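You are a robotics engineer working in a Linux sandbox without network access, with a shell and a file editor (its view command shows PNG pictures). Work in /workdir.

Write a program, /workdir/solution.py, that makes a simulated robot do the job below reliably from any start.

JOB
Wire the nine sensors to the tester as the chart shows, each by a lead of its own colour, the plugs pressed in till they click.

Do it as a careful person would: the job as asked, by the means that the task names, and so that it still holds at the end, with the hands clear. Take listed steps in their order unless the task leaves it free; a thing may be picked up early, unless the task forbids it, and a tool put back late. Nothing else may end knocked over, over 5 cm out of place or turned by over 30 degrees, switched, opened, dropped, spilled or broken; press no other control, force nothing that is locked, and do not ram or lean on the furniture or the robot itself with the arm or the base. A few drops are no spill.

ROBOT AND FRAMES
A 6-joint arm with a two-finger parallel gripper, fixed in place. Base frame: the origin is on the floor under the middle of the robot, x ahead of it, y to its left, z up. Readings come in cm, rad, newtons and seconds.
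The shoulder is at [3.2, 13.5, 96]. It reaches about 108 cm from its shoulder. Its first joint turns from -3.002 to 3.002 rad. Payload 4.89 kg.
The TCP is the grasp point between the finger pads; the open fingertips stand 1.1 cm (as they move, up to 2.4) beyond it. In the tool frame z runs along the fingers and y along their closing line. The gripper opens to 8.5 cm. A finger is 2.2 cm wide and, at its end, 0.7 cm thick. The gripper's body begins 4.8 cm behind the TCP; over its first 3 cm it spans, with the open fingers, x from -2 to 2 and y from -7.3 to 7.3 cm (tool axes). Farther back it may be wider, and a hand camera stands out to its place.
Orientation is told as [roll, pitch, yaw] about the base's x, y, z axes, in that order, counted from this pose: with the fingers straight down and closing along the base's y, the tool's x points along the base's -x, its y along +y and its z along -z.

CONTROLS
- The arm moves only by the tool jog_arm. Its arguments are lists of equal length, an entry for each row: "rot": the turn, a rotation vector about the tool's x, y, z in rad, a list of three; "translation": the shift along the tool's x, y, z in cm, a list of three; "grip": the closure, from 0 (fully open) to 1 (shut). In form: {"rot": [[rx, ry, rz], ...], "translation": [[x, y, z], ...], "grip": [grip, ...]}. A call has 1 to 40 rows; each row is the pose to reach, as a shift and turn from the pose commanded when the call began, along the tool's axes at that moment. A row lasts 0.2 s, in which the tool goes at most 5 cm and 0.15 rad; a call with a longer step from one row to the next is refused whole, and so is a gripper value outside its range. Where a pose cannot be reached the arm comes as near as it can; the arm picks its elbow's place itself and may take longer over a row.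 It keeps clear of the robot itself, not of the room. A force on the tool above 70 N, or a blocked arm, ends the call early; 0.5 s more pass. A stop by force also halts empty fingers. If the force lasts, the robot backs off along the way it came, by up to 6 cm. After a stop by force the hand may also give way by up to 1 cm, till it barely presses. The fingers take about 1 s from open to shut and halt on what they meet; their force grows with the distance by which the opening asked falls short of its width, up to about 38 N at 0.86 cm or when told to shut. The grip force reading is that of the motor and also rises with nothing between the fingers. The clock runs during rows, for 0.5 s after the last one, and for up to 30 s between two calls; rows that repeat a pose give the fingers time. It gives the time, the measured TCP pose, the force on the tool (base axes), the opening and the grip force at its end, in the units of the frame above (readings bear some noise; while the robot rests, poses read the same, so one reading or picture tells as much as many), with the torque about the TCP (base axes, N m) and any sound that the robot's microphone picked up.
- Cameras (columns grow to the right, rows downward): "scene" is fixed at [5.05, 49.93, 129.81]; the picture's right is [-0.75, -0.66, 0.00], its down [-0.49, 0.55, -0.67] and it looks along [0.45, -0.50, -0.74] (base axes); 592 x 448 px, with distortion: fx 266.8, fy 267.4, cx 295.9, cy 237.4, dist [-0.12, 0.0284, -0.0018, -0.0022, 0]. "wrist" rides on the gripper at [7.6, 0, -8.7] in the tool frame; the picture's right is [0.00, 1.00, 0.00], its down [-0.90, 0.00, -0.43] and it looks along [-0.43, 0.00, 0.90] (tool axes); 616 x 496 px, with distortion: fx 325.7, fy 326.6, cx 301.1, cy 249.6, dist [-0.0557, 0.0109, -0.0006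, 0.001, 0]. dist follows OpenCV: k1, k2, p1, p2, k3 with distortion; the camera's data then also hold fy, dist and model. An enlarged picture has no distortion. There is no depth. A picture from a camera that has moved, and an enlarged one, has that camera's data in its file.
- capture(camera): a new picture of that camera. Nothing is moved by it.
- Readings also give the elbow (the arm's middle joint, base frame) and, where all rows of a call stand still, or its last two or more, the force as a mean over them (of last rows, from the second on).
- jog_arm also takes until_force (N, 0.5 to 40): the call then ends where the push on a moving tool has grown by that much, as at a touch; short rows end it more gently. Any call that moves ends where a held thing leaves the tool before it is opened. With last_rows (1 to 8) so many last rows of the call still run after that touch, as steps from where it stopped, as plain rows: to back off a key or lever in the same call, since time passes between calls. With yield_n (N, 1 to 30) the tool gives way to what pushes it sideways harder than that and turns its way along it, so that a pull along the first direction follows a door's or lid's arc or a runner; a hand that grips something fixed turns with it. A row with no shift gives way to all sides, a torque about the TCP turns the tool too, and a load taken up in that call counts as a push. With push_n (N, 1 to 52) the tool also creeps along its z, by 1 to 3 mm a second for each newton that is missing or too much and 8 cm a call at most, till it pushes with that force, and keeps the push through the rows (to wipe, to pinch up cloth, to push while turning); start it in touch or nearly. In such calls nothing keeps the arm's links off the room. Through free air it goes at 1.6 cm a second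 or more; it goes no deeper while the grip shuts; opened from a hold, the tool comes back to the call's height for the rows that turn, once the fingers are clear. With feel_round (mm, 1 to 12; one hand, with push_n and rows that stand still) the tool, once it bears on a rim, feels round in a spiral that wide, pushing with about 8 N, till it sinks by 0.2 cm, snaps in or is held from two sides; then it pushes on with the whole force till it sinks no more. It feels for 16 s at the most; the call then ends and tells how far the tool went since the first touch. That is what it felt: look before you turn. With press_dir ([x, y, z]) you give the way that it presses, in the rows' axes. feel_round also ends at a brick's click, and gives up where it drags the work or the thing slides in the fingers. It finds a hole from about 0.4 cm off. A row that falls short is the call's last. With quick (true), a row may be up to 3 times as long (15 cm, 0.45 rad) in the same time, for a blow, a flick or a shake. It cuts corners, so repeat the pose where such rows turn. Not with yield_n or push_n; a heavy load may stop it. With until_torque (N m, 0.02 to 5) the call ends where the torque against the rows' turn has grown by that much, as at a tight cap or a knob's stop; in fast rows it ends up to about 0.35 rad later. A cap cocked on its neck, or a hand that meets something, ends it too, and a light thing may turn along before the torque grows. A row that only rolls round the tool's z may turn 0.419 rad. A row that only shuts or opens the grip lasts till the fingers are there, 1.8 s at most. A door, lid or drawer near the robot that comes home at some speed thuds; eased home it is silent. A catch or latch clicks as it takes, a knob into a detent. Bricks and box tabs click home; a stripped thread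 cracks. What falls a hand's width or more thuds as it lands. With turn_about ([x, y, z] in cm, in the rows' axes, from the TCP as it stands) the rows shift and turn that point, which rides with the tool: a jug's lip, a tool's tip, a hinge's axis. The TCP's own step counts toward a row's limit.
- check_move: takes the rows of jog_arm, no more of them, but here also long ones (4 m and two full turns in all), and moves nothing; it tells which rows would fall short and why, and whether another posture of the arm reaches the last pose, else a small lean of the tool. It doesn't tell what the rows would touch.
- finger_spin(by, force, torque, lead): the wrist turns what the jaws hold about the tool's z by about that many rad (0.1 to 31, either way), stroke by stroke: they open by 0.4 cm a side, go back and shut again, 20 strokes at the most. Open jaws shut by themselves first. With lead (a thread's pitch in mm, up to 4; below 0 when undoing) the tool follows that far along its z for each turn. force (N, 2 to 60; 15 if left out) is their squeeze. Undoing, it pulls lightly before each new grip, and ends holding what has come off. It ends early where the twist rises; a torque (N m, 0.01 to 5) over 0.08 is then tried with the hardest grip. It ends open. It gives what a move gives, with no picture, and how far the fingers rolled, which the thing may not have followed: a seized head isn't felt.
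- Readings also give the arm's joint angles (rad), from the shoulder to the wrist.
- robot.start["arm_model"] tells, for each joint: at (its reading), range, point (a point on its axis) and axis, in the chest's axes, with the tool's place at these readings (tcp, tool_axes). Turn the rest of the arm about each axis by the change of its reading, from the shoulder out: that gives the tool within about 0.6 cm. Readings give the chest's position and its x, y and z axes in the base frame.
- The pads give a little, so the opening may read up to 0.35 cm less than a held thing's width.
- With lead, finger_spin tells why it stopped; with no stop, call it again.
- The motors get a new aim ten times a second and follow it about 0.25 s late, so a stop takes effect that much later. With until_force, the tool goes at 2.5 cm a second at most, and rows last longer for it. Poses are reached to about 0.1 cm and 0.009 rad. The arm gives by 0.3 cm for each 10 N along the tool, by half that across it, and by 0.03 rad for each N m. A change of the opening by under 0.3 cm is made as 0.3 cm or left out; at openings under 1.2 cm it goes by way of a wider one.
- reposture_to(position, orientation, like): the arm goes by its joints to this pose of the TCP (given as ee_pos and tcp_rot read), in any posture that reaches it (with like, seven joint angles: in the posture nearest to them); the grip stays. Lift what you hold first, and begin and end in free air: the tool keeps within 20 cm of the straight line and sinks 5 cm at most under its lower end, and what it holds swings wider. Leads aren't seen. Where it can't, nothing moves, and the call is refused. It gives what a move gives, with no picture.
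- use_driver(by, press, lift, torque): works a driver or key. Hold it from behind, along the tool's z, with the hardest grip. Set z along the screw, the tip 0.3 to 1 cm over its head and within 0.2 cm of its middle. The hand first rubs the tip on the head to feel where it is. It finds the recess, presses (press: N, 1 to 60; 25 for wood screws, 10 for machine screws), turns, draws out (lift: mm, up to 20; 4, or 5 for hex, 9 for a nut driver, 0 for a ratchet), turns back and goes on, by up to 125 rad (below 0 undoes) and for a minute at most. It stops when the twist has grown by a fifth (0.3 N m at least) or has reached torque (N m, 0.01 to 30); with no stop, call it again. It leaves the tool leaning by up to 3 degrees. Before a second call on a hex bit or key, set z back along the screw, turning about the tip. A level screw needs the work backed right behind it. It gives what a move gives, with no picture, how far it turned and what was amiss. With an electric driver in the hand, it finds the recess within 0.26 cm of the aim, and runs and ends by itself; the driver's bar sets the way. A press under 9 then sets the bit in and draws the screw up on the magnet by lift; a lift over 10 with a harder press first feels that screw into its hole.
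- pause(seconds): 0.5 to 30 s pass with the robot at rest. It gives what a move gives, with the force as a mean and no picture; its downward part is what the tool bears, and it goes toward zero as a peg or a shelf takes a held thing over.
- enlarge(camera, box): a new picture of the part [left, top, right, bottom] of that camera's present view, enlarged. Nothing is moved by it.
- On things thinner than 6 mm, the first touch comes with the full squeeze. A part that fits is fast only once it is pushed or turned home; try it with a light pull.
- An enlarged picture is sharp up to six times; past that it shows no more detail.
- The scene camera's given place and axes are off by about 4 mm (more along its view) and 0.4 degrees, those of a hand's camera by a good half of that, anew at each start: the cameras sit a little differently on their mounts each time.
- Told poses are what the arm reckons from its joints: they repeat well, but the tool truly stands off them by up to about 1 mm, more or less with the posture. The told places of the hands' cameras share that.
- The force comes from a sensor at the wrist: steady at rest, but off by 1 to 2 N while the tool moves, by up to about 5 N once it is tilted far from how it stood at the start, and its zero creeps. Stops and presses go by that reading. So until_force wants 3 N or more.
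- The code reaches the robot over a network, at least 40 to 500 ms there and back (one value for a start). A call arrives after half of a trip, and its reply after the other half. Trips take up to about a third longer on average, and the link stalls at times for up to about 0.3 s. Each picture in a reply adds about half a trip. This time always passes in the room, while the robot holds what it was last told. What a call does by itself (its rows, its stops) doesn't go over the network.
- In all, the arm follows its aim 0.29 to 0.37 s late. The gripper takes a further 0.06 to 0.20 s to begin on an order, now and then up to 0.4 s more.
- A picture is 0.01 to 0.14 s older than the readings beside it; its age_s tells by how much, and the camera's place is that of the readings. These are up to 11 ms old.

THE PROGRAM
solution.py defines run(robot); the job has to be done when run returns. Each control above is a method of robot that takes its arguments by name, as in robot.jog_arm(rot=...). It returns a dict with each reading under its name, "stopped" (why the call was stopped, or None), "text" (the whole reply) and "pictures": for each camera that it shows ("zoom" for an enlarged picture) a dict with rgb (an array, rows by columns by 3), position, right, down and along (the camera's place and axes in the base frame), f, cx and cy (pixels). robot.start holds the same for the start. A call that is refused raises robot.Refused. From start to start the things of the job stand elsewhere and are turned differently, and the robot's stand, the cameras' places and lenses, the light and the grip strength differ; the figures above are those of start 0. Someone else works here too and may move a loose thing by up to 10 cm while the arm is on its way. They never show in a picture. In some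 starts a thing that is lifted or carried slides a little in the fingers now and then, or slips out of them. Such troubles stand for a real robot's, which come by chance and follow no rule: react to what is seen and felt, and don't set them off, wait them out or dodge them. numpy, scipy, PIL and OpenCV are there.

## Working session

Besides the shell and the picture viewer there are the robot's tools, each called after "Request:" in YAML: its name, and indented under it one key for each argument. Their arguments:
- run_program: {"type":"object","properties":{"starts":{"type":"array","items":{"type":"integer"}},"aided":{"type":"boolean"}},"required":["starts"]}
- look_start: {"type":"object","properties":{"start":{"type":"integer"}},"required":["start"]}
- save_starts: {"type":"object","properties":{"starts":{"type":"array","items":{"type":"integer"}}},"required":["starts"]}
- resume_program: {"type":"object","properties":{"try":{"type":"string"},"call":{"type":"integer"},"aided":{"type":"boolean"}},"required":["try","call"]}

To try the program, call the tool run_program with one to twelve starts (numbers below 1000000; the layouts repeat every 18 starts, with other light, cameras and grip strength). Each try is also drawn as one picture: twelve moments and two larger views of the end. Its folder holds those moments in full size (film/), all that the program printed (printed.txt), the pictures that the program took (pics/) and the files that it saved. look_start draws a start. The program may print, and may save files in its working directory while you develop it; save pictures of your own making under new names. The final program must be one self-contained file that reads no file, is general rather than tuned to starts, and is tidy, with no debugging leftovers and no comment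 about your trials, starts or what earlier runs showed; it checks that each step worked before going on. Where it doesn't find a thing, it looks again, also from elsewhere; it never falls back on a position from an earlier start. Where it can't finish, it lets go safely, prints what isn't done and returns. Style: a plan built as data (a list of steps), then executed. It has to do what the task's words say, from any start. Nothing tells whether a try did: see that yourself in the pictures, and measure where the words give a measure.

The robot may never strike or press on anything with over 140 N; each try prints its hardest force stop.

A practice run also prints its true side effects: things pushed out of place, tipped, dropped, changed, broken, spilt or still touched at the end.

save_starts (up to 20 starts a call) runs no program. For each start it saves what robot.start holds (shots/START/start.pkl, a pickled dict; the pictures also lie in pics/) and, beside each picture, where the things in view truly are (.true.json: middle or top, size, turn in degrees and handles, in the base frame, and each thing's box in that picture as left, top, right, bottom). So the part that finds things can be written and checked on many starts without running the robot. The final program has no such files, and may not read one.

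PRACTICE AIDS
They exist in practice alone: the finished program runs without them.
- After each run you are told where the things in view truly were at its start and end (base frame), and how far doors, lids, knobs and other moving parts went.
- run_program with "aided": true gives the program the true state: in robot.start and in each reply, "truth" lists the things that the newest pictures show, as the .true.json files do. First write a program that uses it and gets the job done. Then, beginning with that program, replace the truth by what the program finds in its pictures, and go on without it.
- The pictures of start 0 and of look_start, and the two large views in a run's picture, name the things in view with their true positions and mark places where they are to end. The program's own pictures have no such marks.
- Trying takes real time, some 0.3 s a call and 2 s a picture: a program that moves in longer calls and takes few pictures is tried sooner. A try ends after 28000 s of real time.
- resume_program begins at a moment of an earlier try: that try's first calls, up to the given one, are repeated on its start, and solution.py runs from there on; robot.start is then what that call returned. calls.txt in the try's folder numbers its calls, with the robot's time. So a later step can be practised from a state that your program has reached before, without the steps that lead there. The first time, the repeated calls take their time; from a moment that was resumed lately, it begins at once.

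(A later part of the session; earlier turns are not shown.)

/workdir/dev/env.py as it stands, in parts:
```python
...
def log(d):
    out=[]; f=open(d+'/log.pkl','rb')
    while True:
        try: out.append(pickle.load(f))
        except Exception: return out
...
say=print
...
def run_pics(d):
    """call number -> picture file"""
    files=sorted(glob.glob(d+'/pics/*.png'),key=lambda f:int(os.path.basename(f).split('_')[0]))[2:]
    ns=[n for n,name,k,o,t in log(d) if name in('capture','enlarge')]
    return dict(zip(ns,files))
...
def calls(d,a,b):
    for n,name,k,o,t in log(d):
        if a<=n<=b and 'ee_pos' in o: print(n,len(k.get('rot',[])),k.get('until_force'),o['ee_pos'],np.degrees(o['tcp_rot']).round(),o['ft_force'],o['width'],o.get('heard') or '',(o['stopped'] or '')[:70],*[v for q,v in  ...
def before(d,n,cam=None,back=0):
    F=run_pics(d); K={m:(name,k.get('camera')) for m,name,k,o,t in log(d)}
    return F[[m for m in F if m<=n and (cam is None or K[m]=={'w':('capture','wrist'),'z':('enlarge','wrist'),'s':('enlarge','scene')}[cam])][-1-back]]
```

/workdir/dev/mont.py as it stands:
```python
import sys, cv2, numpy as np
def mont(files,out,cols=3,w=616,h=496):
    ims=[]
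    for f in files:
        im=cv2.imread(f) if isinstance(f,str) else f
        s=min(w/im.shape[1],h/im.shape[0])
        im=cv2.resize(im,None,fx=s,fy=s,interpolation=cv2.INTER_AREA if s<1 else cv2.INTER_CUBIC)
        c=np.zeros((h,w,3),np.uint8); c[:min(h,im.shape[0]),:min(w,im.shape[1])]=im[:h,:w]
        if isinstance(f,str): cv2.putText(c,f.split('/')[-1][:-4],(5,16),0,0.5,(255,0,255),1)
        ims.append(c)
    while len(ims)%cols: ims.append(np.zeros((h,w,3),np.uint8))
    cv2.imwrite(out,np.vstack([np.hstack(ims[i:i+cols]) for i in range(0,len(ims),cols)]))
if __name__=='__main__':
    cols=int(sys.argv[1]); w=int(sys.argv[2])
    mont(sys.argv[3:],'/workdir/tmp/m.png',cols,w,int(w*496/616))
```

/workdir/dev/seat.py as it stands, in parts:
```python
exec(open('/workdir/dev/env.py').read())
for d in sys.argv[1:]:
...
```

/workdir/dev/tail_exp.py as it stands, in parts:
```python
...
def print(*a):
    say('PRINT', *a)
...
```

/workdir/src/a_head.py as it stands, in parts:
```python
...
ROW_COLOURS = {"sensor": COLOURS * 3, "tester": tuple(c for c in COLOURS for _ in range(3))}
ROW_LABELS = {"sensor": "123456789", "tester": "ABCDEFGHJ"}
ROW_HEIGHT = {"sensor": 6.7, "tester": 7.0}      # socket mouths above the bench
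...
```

View /workdir/tmp/m.png

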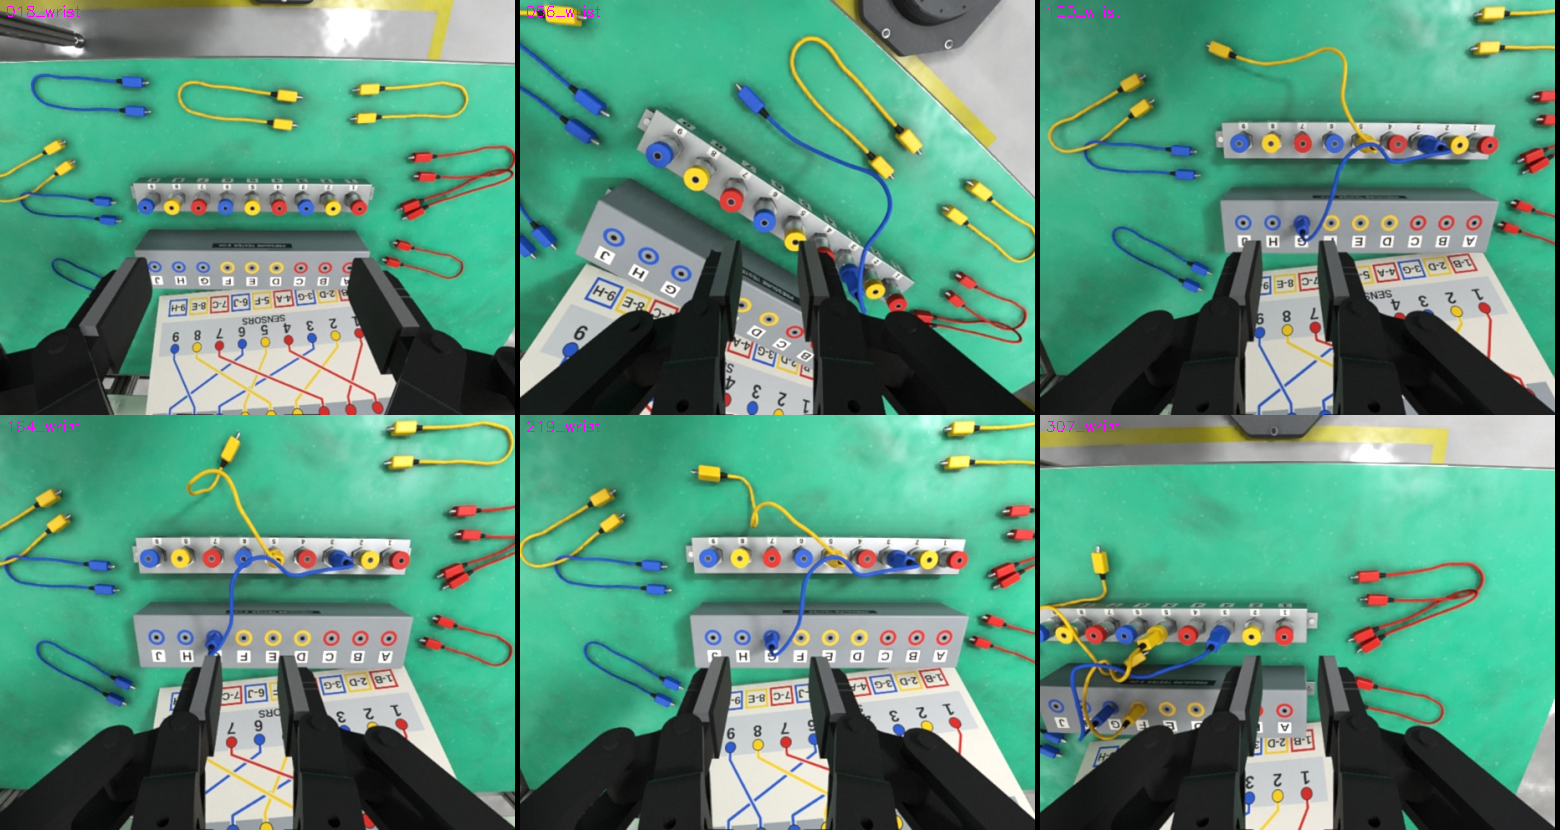

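```bash
cd /workdir && python3 - <<'E'
exec(open('dev/env.py').read())
d='runs/019_start2'
F=run_pics(d)
mont([F[n] for n in (103,107,109,117,159,198,216,243,269,273,282,287)],'tmp/m.png',4,430,345)
calls(d,103,119); calls(d,273,286)
E
sed -n '/^ 103 /,/^ 119 /p' runs/019_start2/say.txt | cut -c1-120
```

```text
104 9 7 [56.33, -24.2, 87.99] [ 0. 14. 23.] [-1.1, 1.3, 0.6] 1.41  
105 8 7 [58.07, -20.01, 95.34] [  0. -23. -23.] [1.6, -0.5, -0.4] 1.41  
106 18 7 [77.41, -14.11, 98.18] [  -0.  -36. -148.] [-2.3, 3.0, 2.2] 1.41  
108 4 7 [77.32, -14.17, 86.39] [  -0.  -37. -148.] [-2.0, 3.3, 2.2] 1.41  
110 1 10 [77.3, -14.16, 85.49] [   0.  -40. -149.] [-1.7, 3.7, 2.4] 1.41  
111 8 10 [77.22, -14.23, 85.0] [   0.  -40. -149.] [-2.1, 3.4, 2.3] 1.41  stopped in row 7: the force on the tool changed by as much as was aske
112 10 35 [77.46, -13.98, 84.01] [   0.  -40. -149.] [0.9, 7.8, 25.6] 1.41  
113 1 None [77.45, -13.98, 84.01] [   0.  -40. -149.] [-2.0, 3.5, 2.5] 1.41  
114 1 None [77.69, -14.26, 84.0] [   0.  -40. -149.] [-2.6, 3.4, 2.1] 1.41  
115 1 None [77.5, -13.91, 84.02] [   0.  -40. -149.] [-2.5, 3.1, 2.2] 1.41  
116 3 None [77.55, -13.89, 86.01] [   0.  -40. -149.] [-2.2, 3.8, 2.0] 1.41  
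118 2 7 [77.24, -14.13, 90.07] [  -0.  -39. -148.] [-1.9, 3.6, 2.0] 1.41  
274 15 7 [47.24, -20.08, 123.8] [ 0.  0. -3.] [0.1, 0.6, -0.1] 1.41  
275 20 None [52.53, -16.67, 108.81] [  0.   0. -96.] [0.1, 1.0, -0.2] 1.41  
276 21 None [53.91, -2.77, 91.56] [  0.   0. -96.] [0.0, 0.5, 0.2] 1.41  
277 3 7 [54.07, -1.68, 81.45] [  0.  14. -96.] [-0.6, 0.9, -0.7] 1.41  
278 1 7 [54.02, -1.63, 78.58] [  0.  14. -96.] [-0.3, 0.5, -1.1] 1.41  
279 1 None [54.01, -1.64, 78.58] [  0.  14. -96.] [-0.2, 0.8, -1.0] 1.88  
280 8 7 [53.84, -3.78, 76.67] [  0.  50. -96.] [-1.9, 2.9, -3.3] 1.88  
281 2 7 [53.84, -3.8, 76.42] [  0.  60. -96.] [-2.2, 4.1, -3.2] 1.88  
283 1 None [53.83, -3.8, 76.43] [  0.  60. -96.] [-2.3, 4.0, -3.2] 0.65  
284 1 None [53.83, -3.8, 76.43] [  0.  60. -96.] [-2.4, 4.0, -3.3] 2.6  
285 1 6 [53.49, -7.22, 78.39] [  0.  60. -96.] [-2.4, 4.1, -3.7] 2.6  
286 4 5 [53.42, -7.29, 91.38] [  0.  60. -96.] [-2.0, 3.9, -4.4] 2.6 thud 
 103   264   387   held (array([-0.35, -0.  ,  2.42]), 53.9) 1.0 0.54
 103   264   387   yaw -148.34 cost 0.92
 107   283   433   held (array([-0.17,  0.05,  2.38]), 53.0) 0.92 0.79
 109   291   459   held (array([-0.12,  0.04,  2.21]), 50.4) 0.91 0.76
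 111   295   472   push 0.3 [-0.04 -0.07 -0.04] [-2.1  3.4  2.3] False
 112   298   480   push 1.2 [ 0.2   0.18 -1.03] [ 0.9  7.8 25.6] False
 114   300   484   HOLE 0.23
 119   305   501   held (array([-0.77,  0.05,  1.61]), 66.6) 0.95 0.39
```

View /workdir/tmp/m.png

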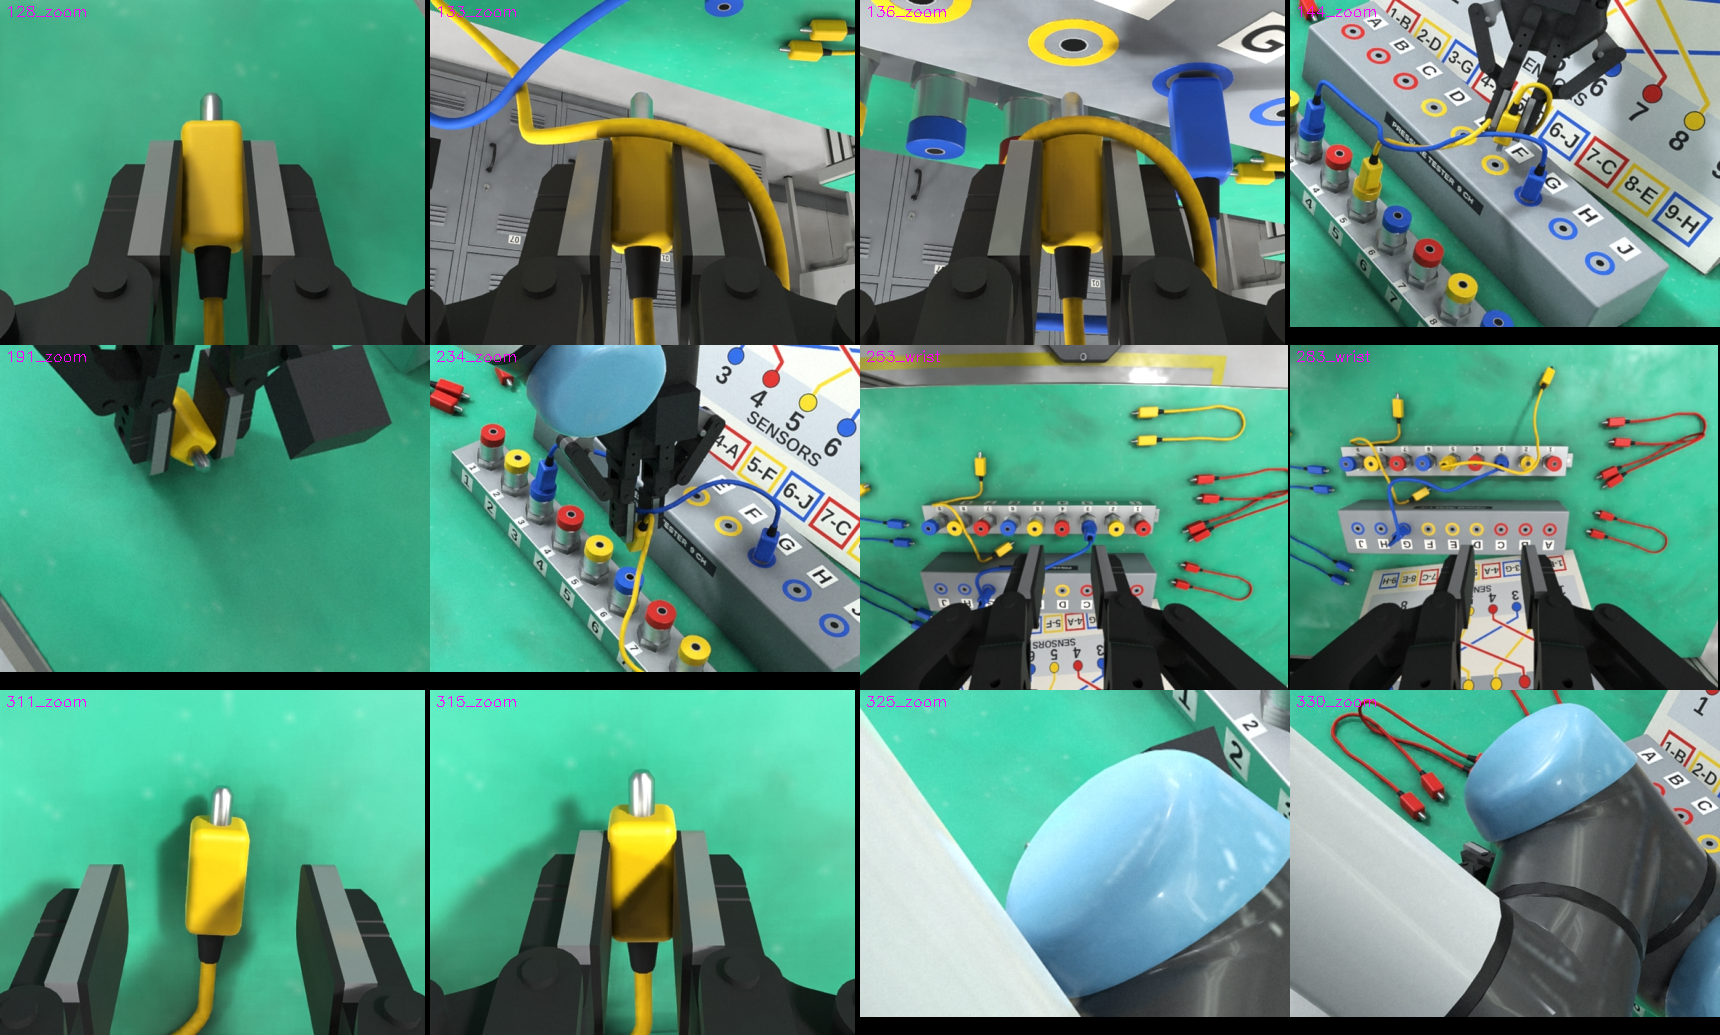

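```bash
cd /workdir && python3 - <<'E'
exec(open('dev/env.py').read())
d='runs/019_start11'
F=run_pics(d)
def c(d,a,b):
    for n,name,k,o,t in log(d):
        if a<=n<=b and 'ee_pos' in o: print(n,len(k.get('rot',[])),k.get('until_force'),np.round(o['ee_pos'],1),np.degrees(o['tcp_rot']).round()[1:],o['ft_force'],o['width'],o.get('heard') or '',(o['stopped'] or '')[8:17])
c(d,355,380); c(d,298,304)
e='runs/019_start7'; c(e,490,502)
mont([before(d,354,'z'),before(d,367,'s'),before(d,381,'w'),before(d,554,'w'),before(e,492,'z'),before(e,492,'s')],'tmp/m.png',3,520,415)
E
```

```text
355 8 10 [80.9 -2.8 83.9] [-31. 105.] [0.5, -0.4, 7.5] 1.41 snap 
356 1 None [80.9 -2.8 83.8] [-31. 105.] [1.3, -1.7, 2.8] 1.41  
357 1 None [80.9 -2.8 83.8] [-31. 105.] [1.3, -1.6, -0.5] 2.59  
358 1 6 [81.2 -4.5 86.6] [-31. 105.] [-0.6, 0.0, -3.9] 2.55  in row 1:
359 4 5 [81.2 -4.5 86.7] [-31. 105.] [-1.9, -0.1, -4.9] 2.55  in row 1:
360 4 5 [81.2 -4.5 86.9] [-31. 105.] [-2.1, -0.2, -6.3] 2.55  in row 1:
361 4 5 [81.3 -4.6 86.8] [-31. 105.] [-2.2, 0.6, -5.3] 2.55  in row 1:
362 4 5 [80.7 -4.5 87.1] [-31. 105.] [0.2, 0.3, -4.4] 2.55  in row 1:
363 4 5 [81.  -4.4 87.1] [-31. 105.] [-0.8, 0.7, -5.1] 2.55  in row 1:
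364 4 5 [80.6 -2.  88.3] [-32. 105.] [-1.1, -1.5, -6.1] 2.55  in row 2:
365 5 5 [80.8 -2.7 88.1] [-31. 105.] [-0.3, 0.7, -5.6] 2.55  in row 1:
366 4 30 [80.6 -3.7 88.5] [-32. 105.] [-2.0, 4.4, -10.8] 2.48  in row 2:
368 1 None [80.5 -3.4 88.2] [-32. 105.] [-1.5, 0.1, -5.3] 3.26  
369 1 6 [80.5 -3.5 88.3] [-32. 105.] [-0.9, 0.8, -5.8] 3.26  in row 1:
370 5 5 [80.4 -3.5 88.4] [-32. 105.] [-0.8, 1.3, -5.8] 3.26  in row 1:
371 5 5 [80.4 -3.5 88.4] [-32. 105.] [-0.6, 1.6, -6.6] 3.18  in row 1:
372 5 5 [80.4 -3.6 88.3] [-32. 105.] [-0.5, 1.5, -6.2] 3.18  in row 1:
373 5 5 [80.4 -3.5 88.4] [-32. 105.] [-0.6, 1.7, -6.6] 3.18  in row 1:
374 5 5 [80.5 -3.6 88.3] [-32. 105.] [-1.0, 1.4, -6.3] 3.26  in row 1:
375 5 5 [80.3 -3.5 88.5] [-32. 105.] [-0.7, 1.3, -7.4] 3.18  in row 1:
376 6 5 [80.4 -3.6 88.4] [-32. 105.] [-0.5, 1.4, -6.7] 3.18  in row 1:
377 5 30 [80.1 -3.8 89.2] [-33. 104.] [-3.4, 3.4, -11.9] 3.15  in row 2:
378 15 None [ 75.3  15.3 102.8] [ 4. -1.] [0.5, -0.6, -2.2] 3.29  
380 11 None [ 76.8 -31.7 103.3] [-7. -0.] [1.2, -2.1, -1.4] 3.29  
298 1 10 [81.   1.  85.1] [-31. 105.] [0.6, -0.5, -0.4] 1.41  
299 8 10 [80.9  1.1 84. ] [-31. 105.] [1.2, -0.8, -0.9] 1.41  in row 8:
300 8 35 [81.   1.1 83.5] [-32. 105.] [-6.5, 5.0, 25.1] 1.41 snap 
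301 2 None [81.   1.1 83.5] [-31. 105.] [-3.2, 1.0, 0.4] 1.41  
302 1 None [81.   1.1 83.5] [-31. 105.] [0.1, -0.9, -0.3] 2.55  
303 1 6 [81.5 -1.  86.8] [-31. 104.] [0.4, -0.5, -1.4] 2.55  
304 4 5 [81.5 -0.9 88.3] [-32. 104.] [-0.1, 0.5, -3.3] 2.55  in row 2:
491 1 None [86.1 -8.8 86.6] [-37. 103.] [0.9, -1.7, 0.9] 0.6  
492 1 None [86.1 -8.7 86.7] [-37. 103.] [-0.9, 0.3, 0.5] 2.55  
493 1 6 [86.2 -9.3 87.6] [-37. 103.] [-0.8, 0.9, -0.6] 2.55  in row 1:
494 4 5 [86.2 -9.4 87.7] [-37. 103.] [-1.4, 0.7, 0.1] 2.55  in row 1:
495 4 5 [86.2 -9.6 87.9] [-37. 103.] [-1.9, 0.4, -1.4] 2.55  in row 1:
496 5 5 [86.2 -9.9 88. ] [-37. 103.] [-1.9, 0.0, -2.1] 2.55  in row 1:
497 4 5 [86.  -9.9 88.2] [-37. 103.] [-1.8, 0.3, -2.5] 2.55  in row 1:
498 4 5 [86.1 -9.9 88.2] [-37. 103.] [-0.9, 1.5, -0.7] 2.55  in row 1:
499 4 5 [86.1 -9.8 88.2] [-37. 103.] [-1.1, 1.2, -2.1] 2.55  in row 1:
500 5 5 [ 86.  -10.4  88.3] [-37. 103.] [-2.0, 1.2, -2.3] 2.55  in row 1:
501 4 30 [ 82.1 -11.1 103. ] [-38. 104.] [-0.3, 1.0, 0.9] 2.6 pop 
502 16 None [ 70.2   4.5 102.8] [ 6. -0.] [-0.1, -0.8, 0.1] 2.6  
```

View /workdir/tmp/m.png

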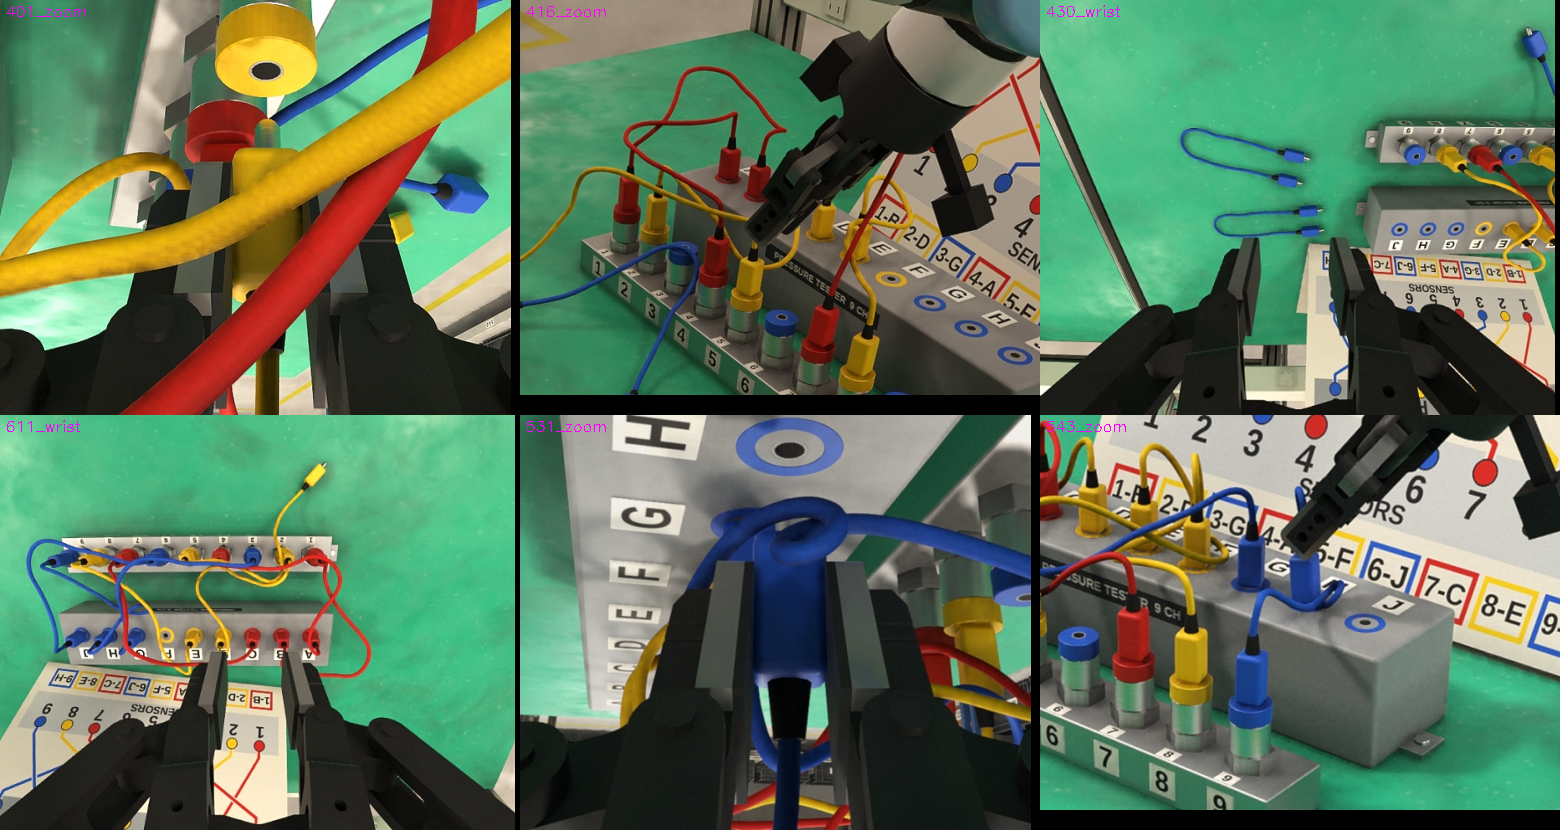

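```bash
cd /workdir && python3 - <<'E'
exec(open('dev/env.py').read())
import collections
S=collections.Counter()
for d in sorted(glob.glob('runs/01[6789]_start*')):
    U=[int(l.split()[0]) for l in open(d+'/say.txt') if 'UNPLUGGED' in l or 'PULL' in l]
    L=log(d)
    for n,name,k,o,t in L: S[str(o.get('heard'))]+=1
    P=[n for n,name,k,o,t in L if 'pop' in str(o.get('heard'))]
    if P or U: print(d,'pops',P,'unplugs',U[:6])
print(S)
d='runs/019_start7'
F=run_pics(d); ns=[n for n in F if n>552]
mont([F[n] for n in ns[:4]],'tmp/m.png',2,700,560)
E
```

```text
runs/016_start0 pops [534, 549, 564] unplugs []
runs/016_start10 pops [209] unplugs [209]
runs/016_start17 pops [185, 304, 675] unplugs [185, 304, 675]
runs/016_start9 pops [59, 93, 127, 553, 635] unplugs [59, 93, 127, 553, 635]
runs/017_start10 pops [56, 230] unplugs [56, 225, 226, 227, 228, 229]
runs/017_start14 pops [213] unplugs [207, 208, 209, 210, 211, 212]
runs/017_start2 pops [156] unplugs [151, 152, 153, 154, 155, 156]
runs/017_start9 pops [332] unplugs [327, 328, 329, 330, 331, 332]
runs/018_start7 pops [323, 507, 1201, 1228] unplugs [323, 507, 1201, 1228]
runs/019_start10 pops [49] unplugs [49]
runs/019_start2 pops [189] unplugs [189]
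runs/019_start7 pops [501] unplugs []
Counter({'None': 12063, 'snap': 297, 'pop': 24, 'thud': 3, 'thud, thud': 1})
```

View /workdir/tmp/m.png

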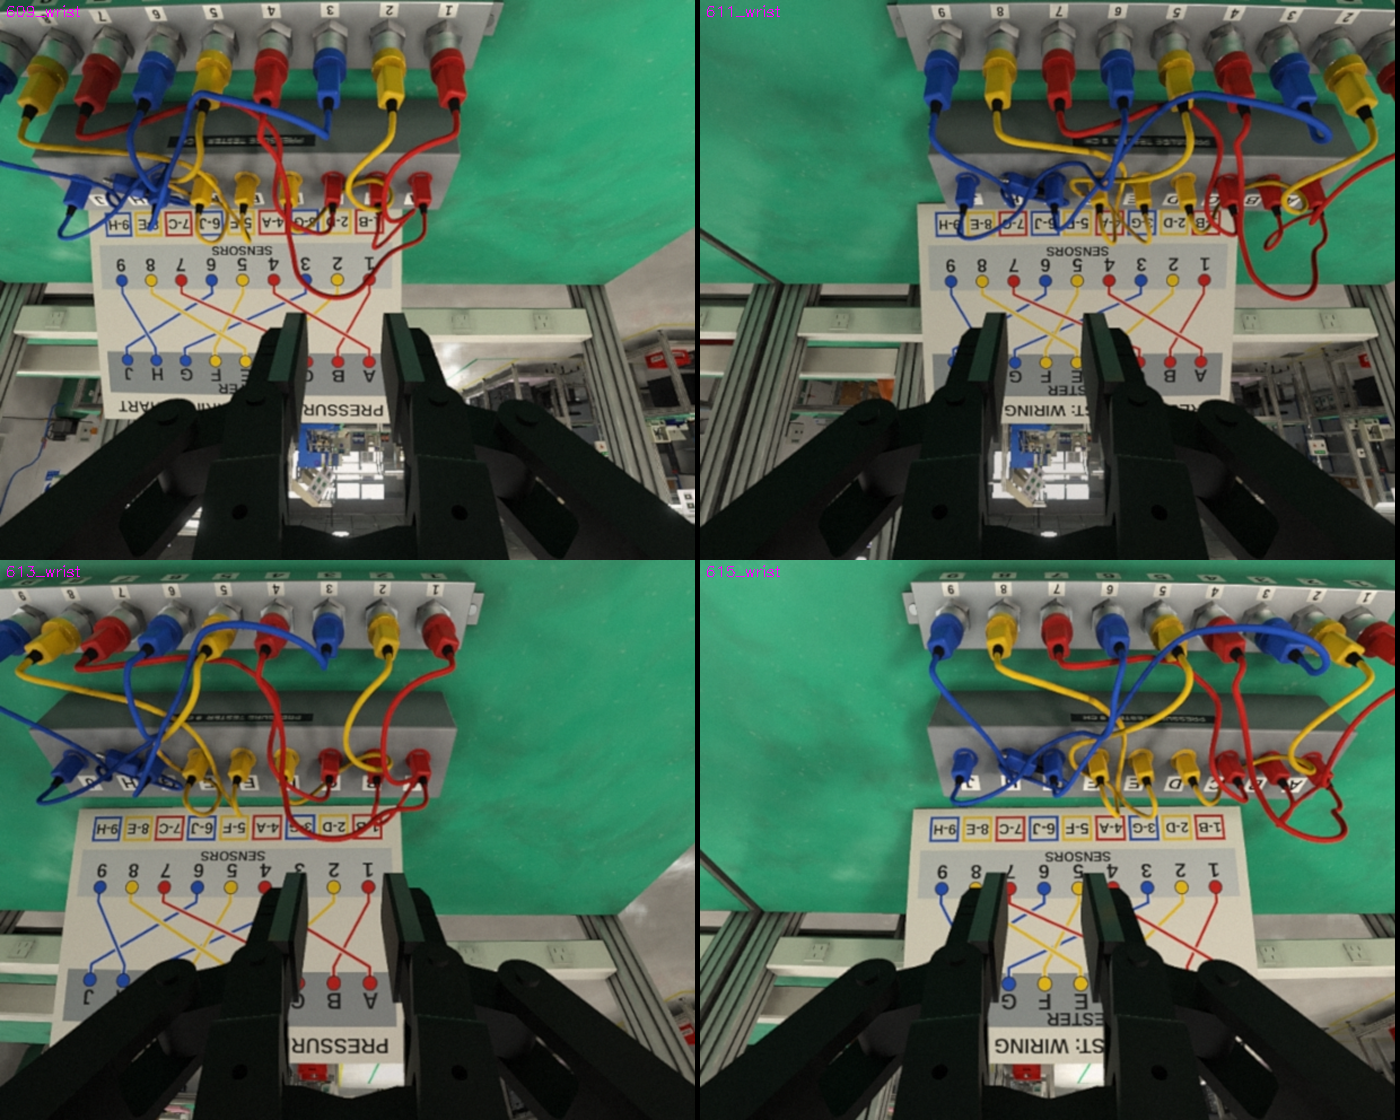

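```bash
cd /workdir
cat > tmp/tw.py <<'E'
exec(open('/workdir/dev/env.py').read())
import re
R=[]
for d in sorted(sum((glob.glob(a) for a in sys.argv[1:]),[])):
    F=run_pics(d); lane=None
    for l in open(d+'/say.txt'):
        w=l.split()
        if len(w)<5 or not w[0].isdigit(): continue
        if w[3]=='WIRE': name=w[4]; lane=None; yt=None
        if w[3] in('TROUBLE','REGRIP','UNPLUGGED'): lane=None; yt=None
        if w[3]=='yaw' and w[5]=='lane': lane=float(w[6]); ys=float(w[4]); yt=None
        if w[3]=='MATE':
            turn_=float(w[9])
            if float(w[5])<10: lane=None
        if w[3]=='yaw' and w[5]=='cost' and lane: yt=float(w[4])
        if w[3]=='held': last=int(w[0]); kept=float(w[-1])
        if w[3]=='push' and lane and yt is not None:
            s=np.sign(lane); al=np.degrees(np.arctan2(4*(int(name[0])-1-'ABCDEFGHJ'.index(name[2])),10.5))
            T=abs(lane)+180-2*s*al+s*yt
            R.append((T,d[5:].replace('start',''),name,F[last],kept,yt,turn_)); yt=None
R.sort()
print(len(R),[(int(r[0]),r[4]) for r in R])
ims=[]
for r in R[-48:]:
    im=cv2.resize(cv2.imread(r[3]),(215,172),interpolation=cv2.INTER_AREA); cv2.putText(im,f'{r[0]:.0f} {r[1]} {r[2]} t{r[6]:.0f}',(2,166),0,0.5,(255,255,255),1); ims.append(im)
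while len(ims)%8: ims.append(0*im)
cv2.imwrite('/workdir/tmp/m.png',np.vstack([np.hstack(ims[i:i+8]) for i in range(0,len(ims),8)]))
E
python3 tmp/tw.py 'runs/01[89]_*'
```

```text
97 [(59, 1.0), (59, 0.96), (67, 0.98), (67, 0.99), (67, 0.99), (67, 0.99), (67, 0.98), (67, 0.99), (67, 0.98), (67, 0.99), (67, 0.98), (74, 0.97), (74, 0.99), (74, 0.98), (75, 0.99), (75, 0.99), (75, 1.0), (75, 0.98), (75, 1.0), (75, 0.99), (75, 0.99), (75, 1.0), (82, 0.99), (82, 1.0), (86, 0.98), (86, 0.99), (89, 0.96), (89, 0.84), (90, 0.97), (90, 0.96), (90, 0.99), (90, 0.99), (97, 0.99), (97, 1.0), (97, 0.98), (100, 0.97), (105, 0.99), (105, 1.0), (105, 0.98), (105, 0.99), (112, 0.98), (112, 1.0), (120, 0.92), (127, 0.95), (127, 0.99), (128, 0.99), (128, 1.0), (129, 0.97), (131, 0.93), (197, 0.99), (204, 0.43), (307, 1.0), (315, 0.91), (315, 0.81), (322, 0.99), (337, 0.96), (345, 0.99), (350, 0.97), (350, 0.73), (350, 0.96), (352, 0.99), (356, 0.92), (358, 0.99), (364, 1.0), (365, 0.94), (365, 0.99), (365, 0.88), (373, 0.98), (373, 0.98), (380, 0.98), (380, 0.98), (380, 1.0), (380, 0.99), (388, 0.99), (388, 0.98), (388, 0.89), (395, 0.9), (395, 0.98), (403, 1.0), (403, 1.0), (410, 0.92), (410, 0.76), (425, 0.83), (425, 0.86), (425, 0.9), (444, 0.98), (451, 0.83), (452, 0.84), (459, 0.99), (467, 1.0), (474, 0.94), (482, 0.99), (489, 0.92), (502, 0.98), (517, 0.99), (532, 0.99), (540, 0.97)]
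```

View /workdir/tmp/m.png

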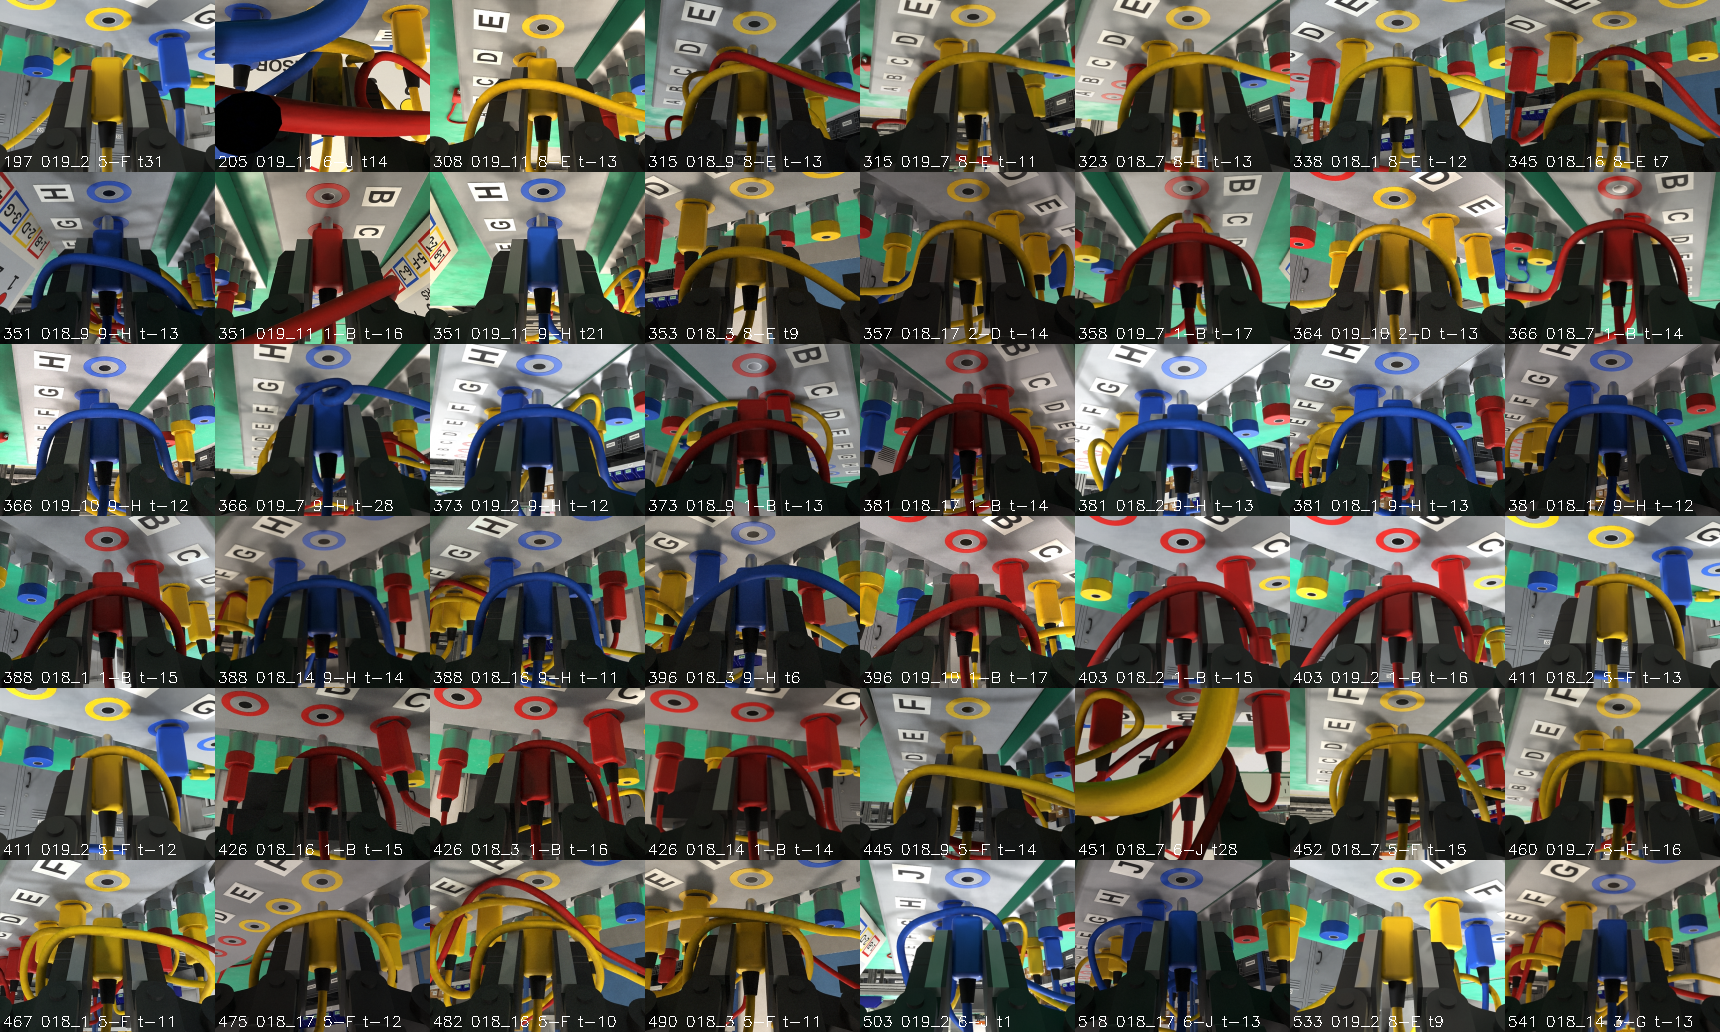

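```bash
cd /workdir && sed -n '121,211p;273,292p' src/e_plugs.py; grep -l feel_round runs/*/solution.py | head -3; grep -h -A3 "feel_round" runs/00*/solution.py | head -12;  python3 - <<'E'
exec(open('dev/env.py').read())
for d in sorted(glob.glob('runs/00*')):
    if os.path.exists(d+'/log.pkl'):
        for e in log(d):
            if 'feel_round' in e[2]: print(d,{a:b for a,b in e[2].items() if a in('push_n','feel_round')},e[3]['text'].split('chest axes')[1].split('\n',1)[1][:330])
E
```

```text
def plug_parts():
    """Points on the plug's convex parts, from the cable to the pin."""
    def rings(*profile):
        return np.vstack([radius * directions([0])[::2] + z * UP for radius, z in profile])

    ball = directions(np.radians(np.arange(-84, 90, 12)))[1::2]
    end = HALF_BODY[2]
    return {"cable": rings((0.2, -end - BOOT - 0.6), (0.2, -end - BOOT)),
            "boot": rings((0.283, -end - BOOT), (0.387, -end)),
            "body": np.copysign([0.47, 0.47, end - BODY_ROUNDING], ball) + BODY_ROUNDING * ball,
            "pin": rings((0.25, end), (0.25, end + PIN - 0.25), (0.13, end + PIN))}


PLUG_PARTS = plug_parts()


def outline(view, plug, names):
    """Points, in the plug's frame, on the visible outline of these parts, and its normals in the picture."""
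    eye = (view.position - plug.centre) @ plug.way
    points, normals, nearer = [], [], []
    for name, part in sorted(PLUG_PARTS.items(), key=lambda item: max(eye - item[1][:, 2].max(), item[1][:, 2].min() - eye)):
        pixels = view.pixel(plug.centre + part @ plug.axes.T).astype(np.float32)
        hull = cv2.convexHull(pixels, returnPoints=False).ravel()
        if name in names:
            loop = np.append(hull, hull[0])
            sides = np.diff(pixels[loop], axis=0)
            lengths = np.append(0, np.cumsum(np.linalg.norm(sides, axis=1)))
            marks = np.arange(1.0, lengths[-1], 2.0)
            rim = np.stack([np.interp(marks, lengths, column[loop]) for column in (*part.T, *pixels.T)], 1)
            free = np.array([all(cv2.pointPolygonTest(cover, tuple(pixel), True) < -2.0 for cover in nearer)
                             for pixel in rim[:, 3:]], bool)
            points.append(rim[free, :3])
            normals.append(unit(sides[np.searchsorted(lengths, marks[free]) - 1])[:, ::-1] * [1, -1])
        nearer.append(pixels[hull])
    return np.vstack(points), np.vstack(normals)


def outline_edges(view, plug, reach, gripped=False):
    """Outline points, their normals, and the pixels of the picture's edges within reach of them.

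    A wide search finds where the body's colour ends; a narrow one the steepest change."""
    wide = reach > 0.15
    points, normals = outline(view, plug, ("body",) if wide else ("cable", "boot", "body"))
    usable = points[:, 2] > -HALF_BODY[2] - BOOT - 0.01
    if gripped:
        usable &= np.abs(points[:, 2]) > HALF_BODY[2] - BODY_ROUNDING
    points, normals = points[usable], normals[usable]
    steps = np.linspace(-1, 1, 41) * max(reach * view.scale(plug.centre), 2.0)
    base = view.pixel(plug.centre + points @ plug.axes.T)
    profile = sample(view.smooth, base[:, None] + normals[:, None] * steps[:, None])
    if wide:
        middle = (profile[:, :6].mean(1) + profile[:, -6:].mean(1)) / 2
        member = tint(profile, plug.colour) > np.clip(tint(middle, plug.colour), 0.05, 0.3)[:, None]
        edge = np.argmax(np.cumsum(2.0 * member - 1, 1), 1)
        good = member.any(1)
    else:
        change = np.linalg.norm(np.diff(ndimage.gaussian_filter1d(profile, 0.6 / (steps[1] - steps[0]), 1), axis=1), axis=2)
        edge = change.argmax(1)
        good = change.max(1) > 2.5 * (steps[1] - steps[0])
    good &= (edge > 0) & (edge < len(steps) - 2)
    pixels = base + normals * (steps[edge] + (steps[1] - steps[0]) / 2)[:, None]
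    return points[good], normals[good], pixels[good], len(points)


def fit_plug(views, plug, slack, reaches=(0.7, 0.4, 0.2, 0.15, 0.1), gripped=False):
    """Fit a plug to its outline in the views; also gives the share of the outline that matches.

    slack is how far the plug may be off along and about its own axes."""
    def moved(x):
        return Plug(plug.colour, plug.centre + plug.axes @ x[:3], plug.axes @ turn(x[3:]))

    def misses(x):
        body = moved(x)
        return np.concatenate([np.sum((pixels - view.pixel(body.centre + points @ body.axes.T)) * normals, 1) / view.scale(plug.centre)
                               for view, (points, normals, pixels, _) in zip(views, edges)])

    x, stiffness = np.zeros(6), np.diag(np.asarray(slack, float) ** -2)
    for reach in reaches:
        edges = [outline_edges(view, moved(x), reach, gripped) for view in views]
        for _ in range(4):
            gaps = misses(x)
            slopes = np.stack([(misses(x + 1e-4 * e) - gaps) / 1e-4 for e in np.eye(6)], 1)
            weighted = slopes.T / (1 + (gaps / (reach / 4)) ** 2) / (reach / 2) ** 2
            x = x - np.linalg.solve(weighted @ slopes + stiffness, weighted @ gaps + stiffness @ x)
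    return moved(x), np.sum(np.abs(misses(x)) < 0.6 * reaches[-1]) / max(sum(e[3] for e in edges), 1)


FLAT_SLACK = (0.02, 2.0, 2.0, 1.0, 0.01, 0.01)
LOOSE_SLACK = (2.0, 2.0, 2.0, 1.0, 1.0, 0.5)


def joined(view, plug, other):
    """Whether a cable runs from one plug to the other, as far as the view can tell."""
    cable = np.uint8(view.tint(plug.colour) > CABLE_TINT[plug.colour])
    cable[int(view.centre[1] + 3 * FINGER_ROW * view.focal[1]):] = 1
    patches = cv2.connectedComponents(cv2.dilate(cable, disc(0.5 * view.scale(plug.centre))))[1]
    ends = ndimage.map_coordinates(patches, view.pixel([plug.tail, other.tail]).T[::-1], order=0)
    return ends[0] == ends[1] != 0


def stands(view, plug):
    """Whether a view shows an upright plug there."""
    body = plug.centre + list(itertools.product((-0.4, 0.4), (-0.4, 0.4), (0.3, 0.7, 1.1)))
    fits = (fit_plug([view], plug.rolled(roll), (0.1, 0.1, 0.5, 0.01, 0.01, 1.0), (0.15, 0.15, 0.1))
            for roll in (0, 0.5, -0.5))
    return (np.mean(view.sample(view.tint(plug.colour), body) > 0.2) > 0.75
            and any(match > 0.58 and seen.centre[2] < plug.centre[2] + 0.2 for seen, match in fits))


runs/004_start0/solution.py
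runs/007_start0/solution.py
runs/007_start1/solution.py
    o=a.take(robot.jog_arm(rot=[[0,0,0]]*10,translation=[[0,0,0]]*10,grip=[1]*10,push_n=30,feel_round=4,press_dir=(a.R.T@-UP).tolist())); print(o['text'])
    a.snap('hz',box=[230,180,400,316])
    o=a.take(robot.jog_arm(rot=[[0,0,0]],translation=[[0,0,0]],grip=[0.7])); a.grip=0.7; print(o['text'])
    a.go(a.p-5*Ri[:,2],Ri)
--
            arm.jog([arm.aim] * 5, push_n=30, feel_round=4, press_dir=(-UP @ arm.aim[1]).tolist())
            say("  feel", offset(), arm.force - zero, arm.sounds, arm.reading["stopped"])
        if not arm.sounds:
            self.inspect()
--
            arm.jog([arm.aim] * 5, push_n=30, feel_round=4, press_dir=(-UP @ arm.aim[1]).tolist())
            say("  feel", offset(), arm.force - zero, arm.sounds, arm.reading["stopped"])
runs/007_start3 {'push_n': 30, 'feel_round': 4} heard: snap
stopped in row 5: it sank and bears again, or is held from two sides; the commanded pose is now the measured oneTraceback (most recent call last):
  File "<stdin>", line 5, in <module>
IndexError: list index out of range
```

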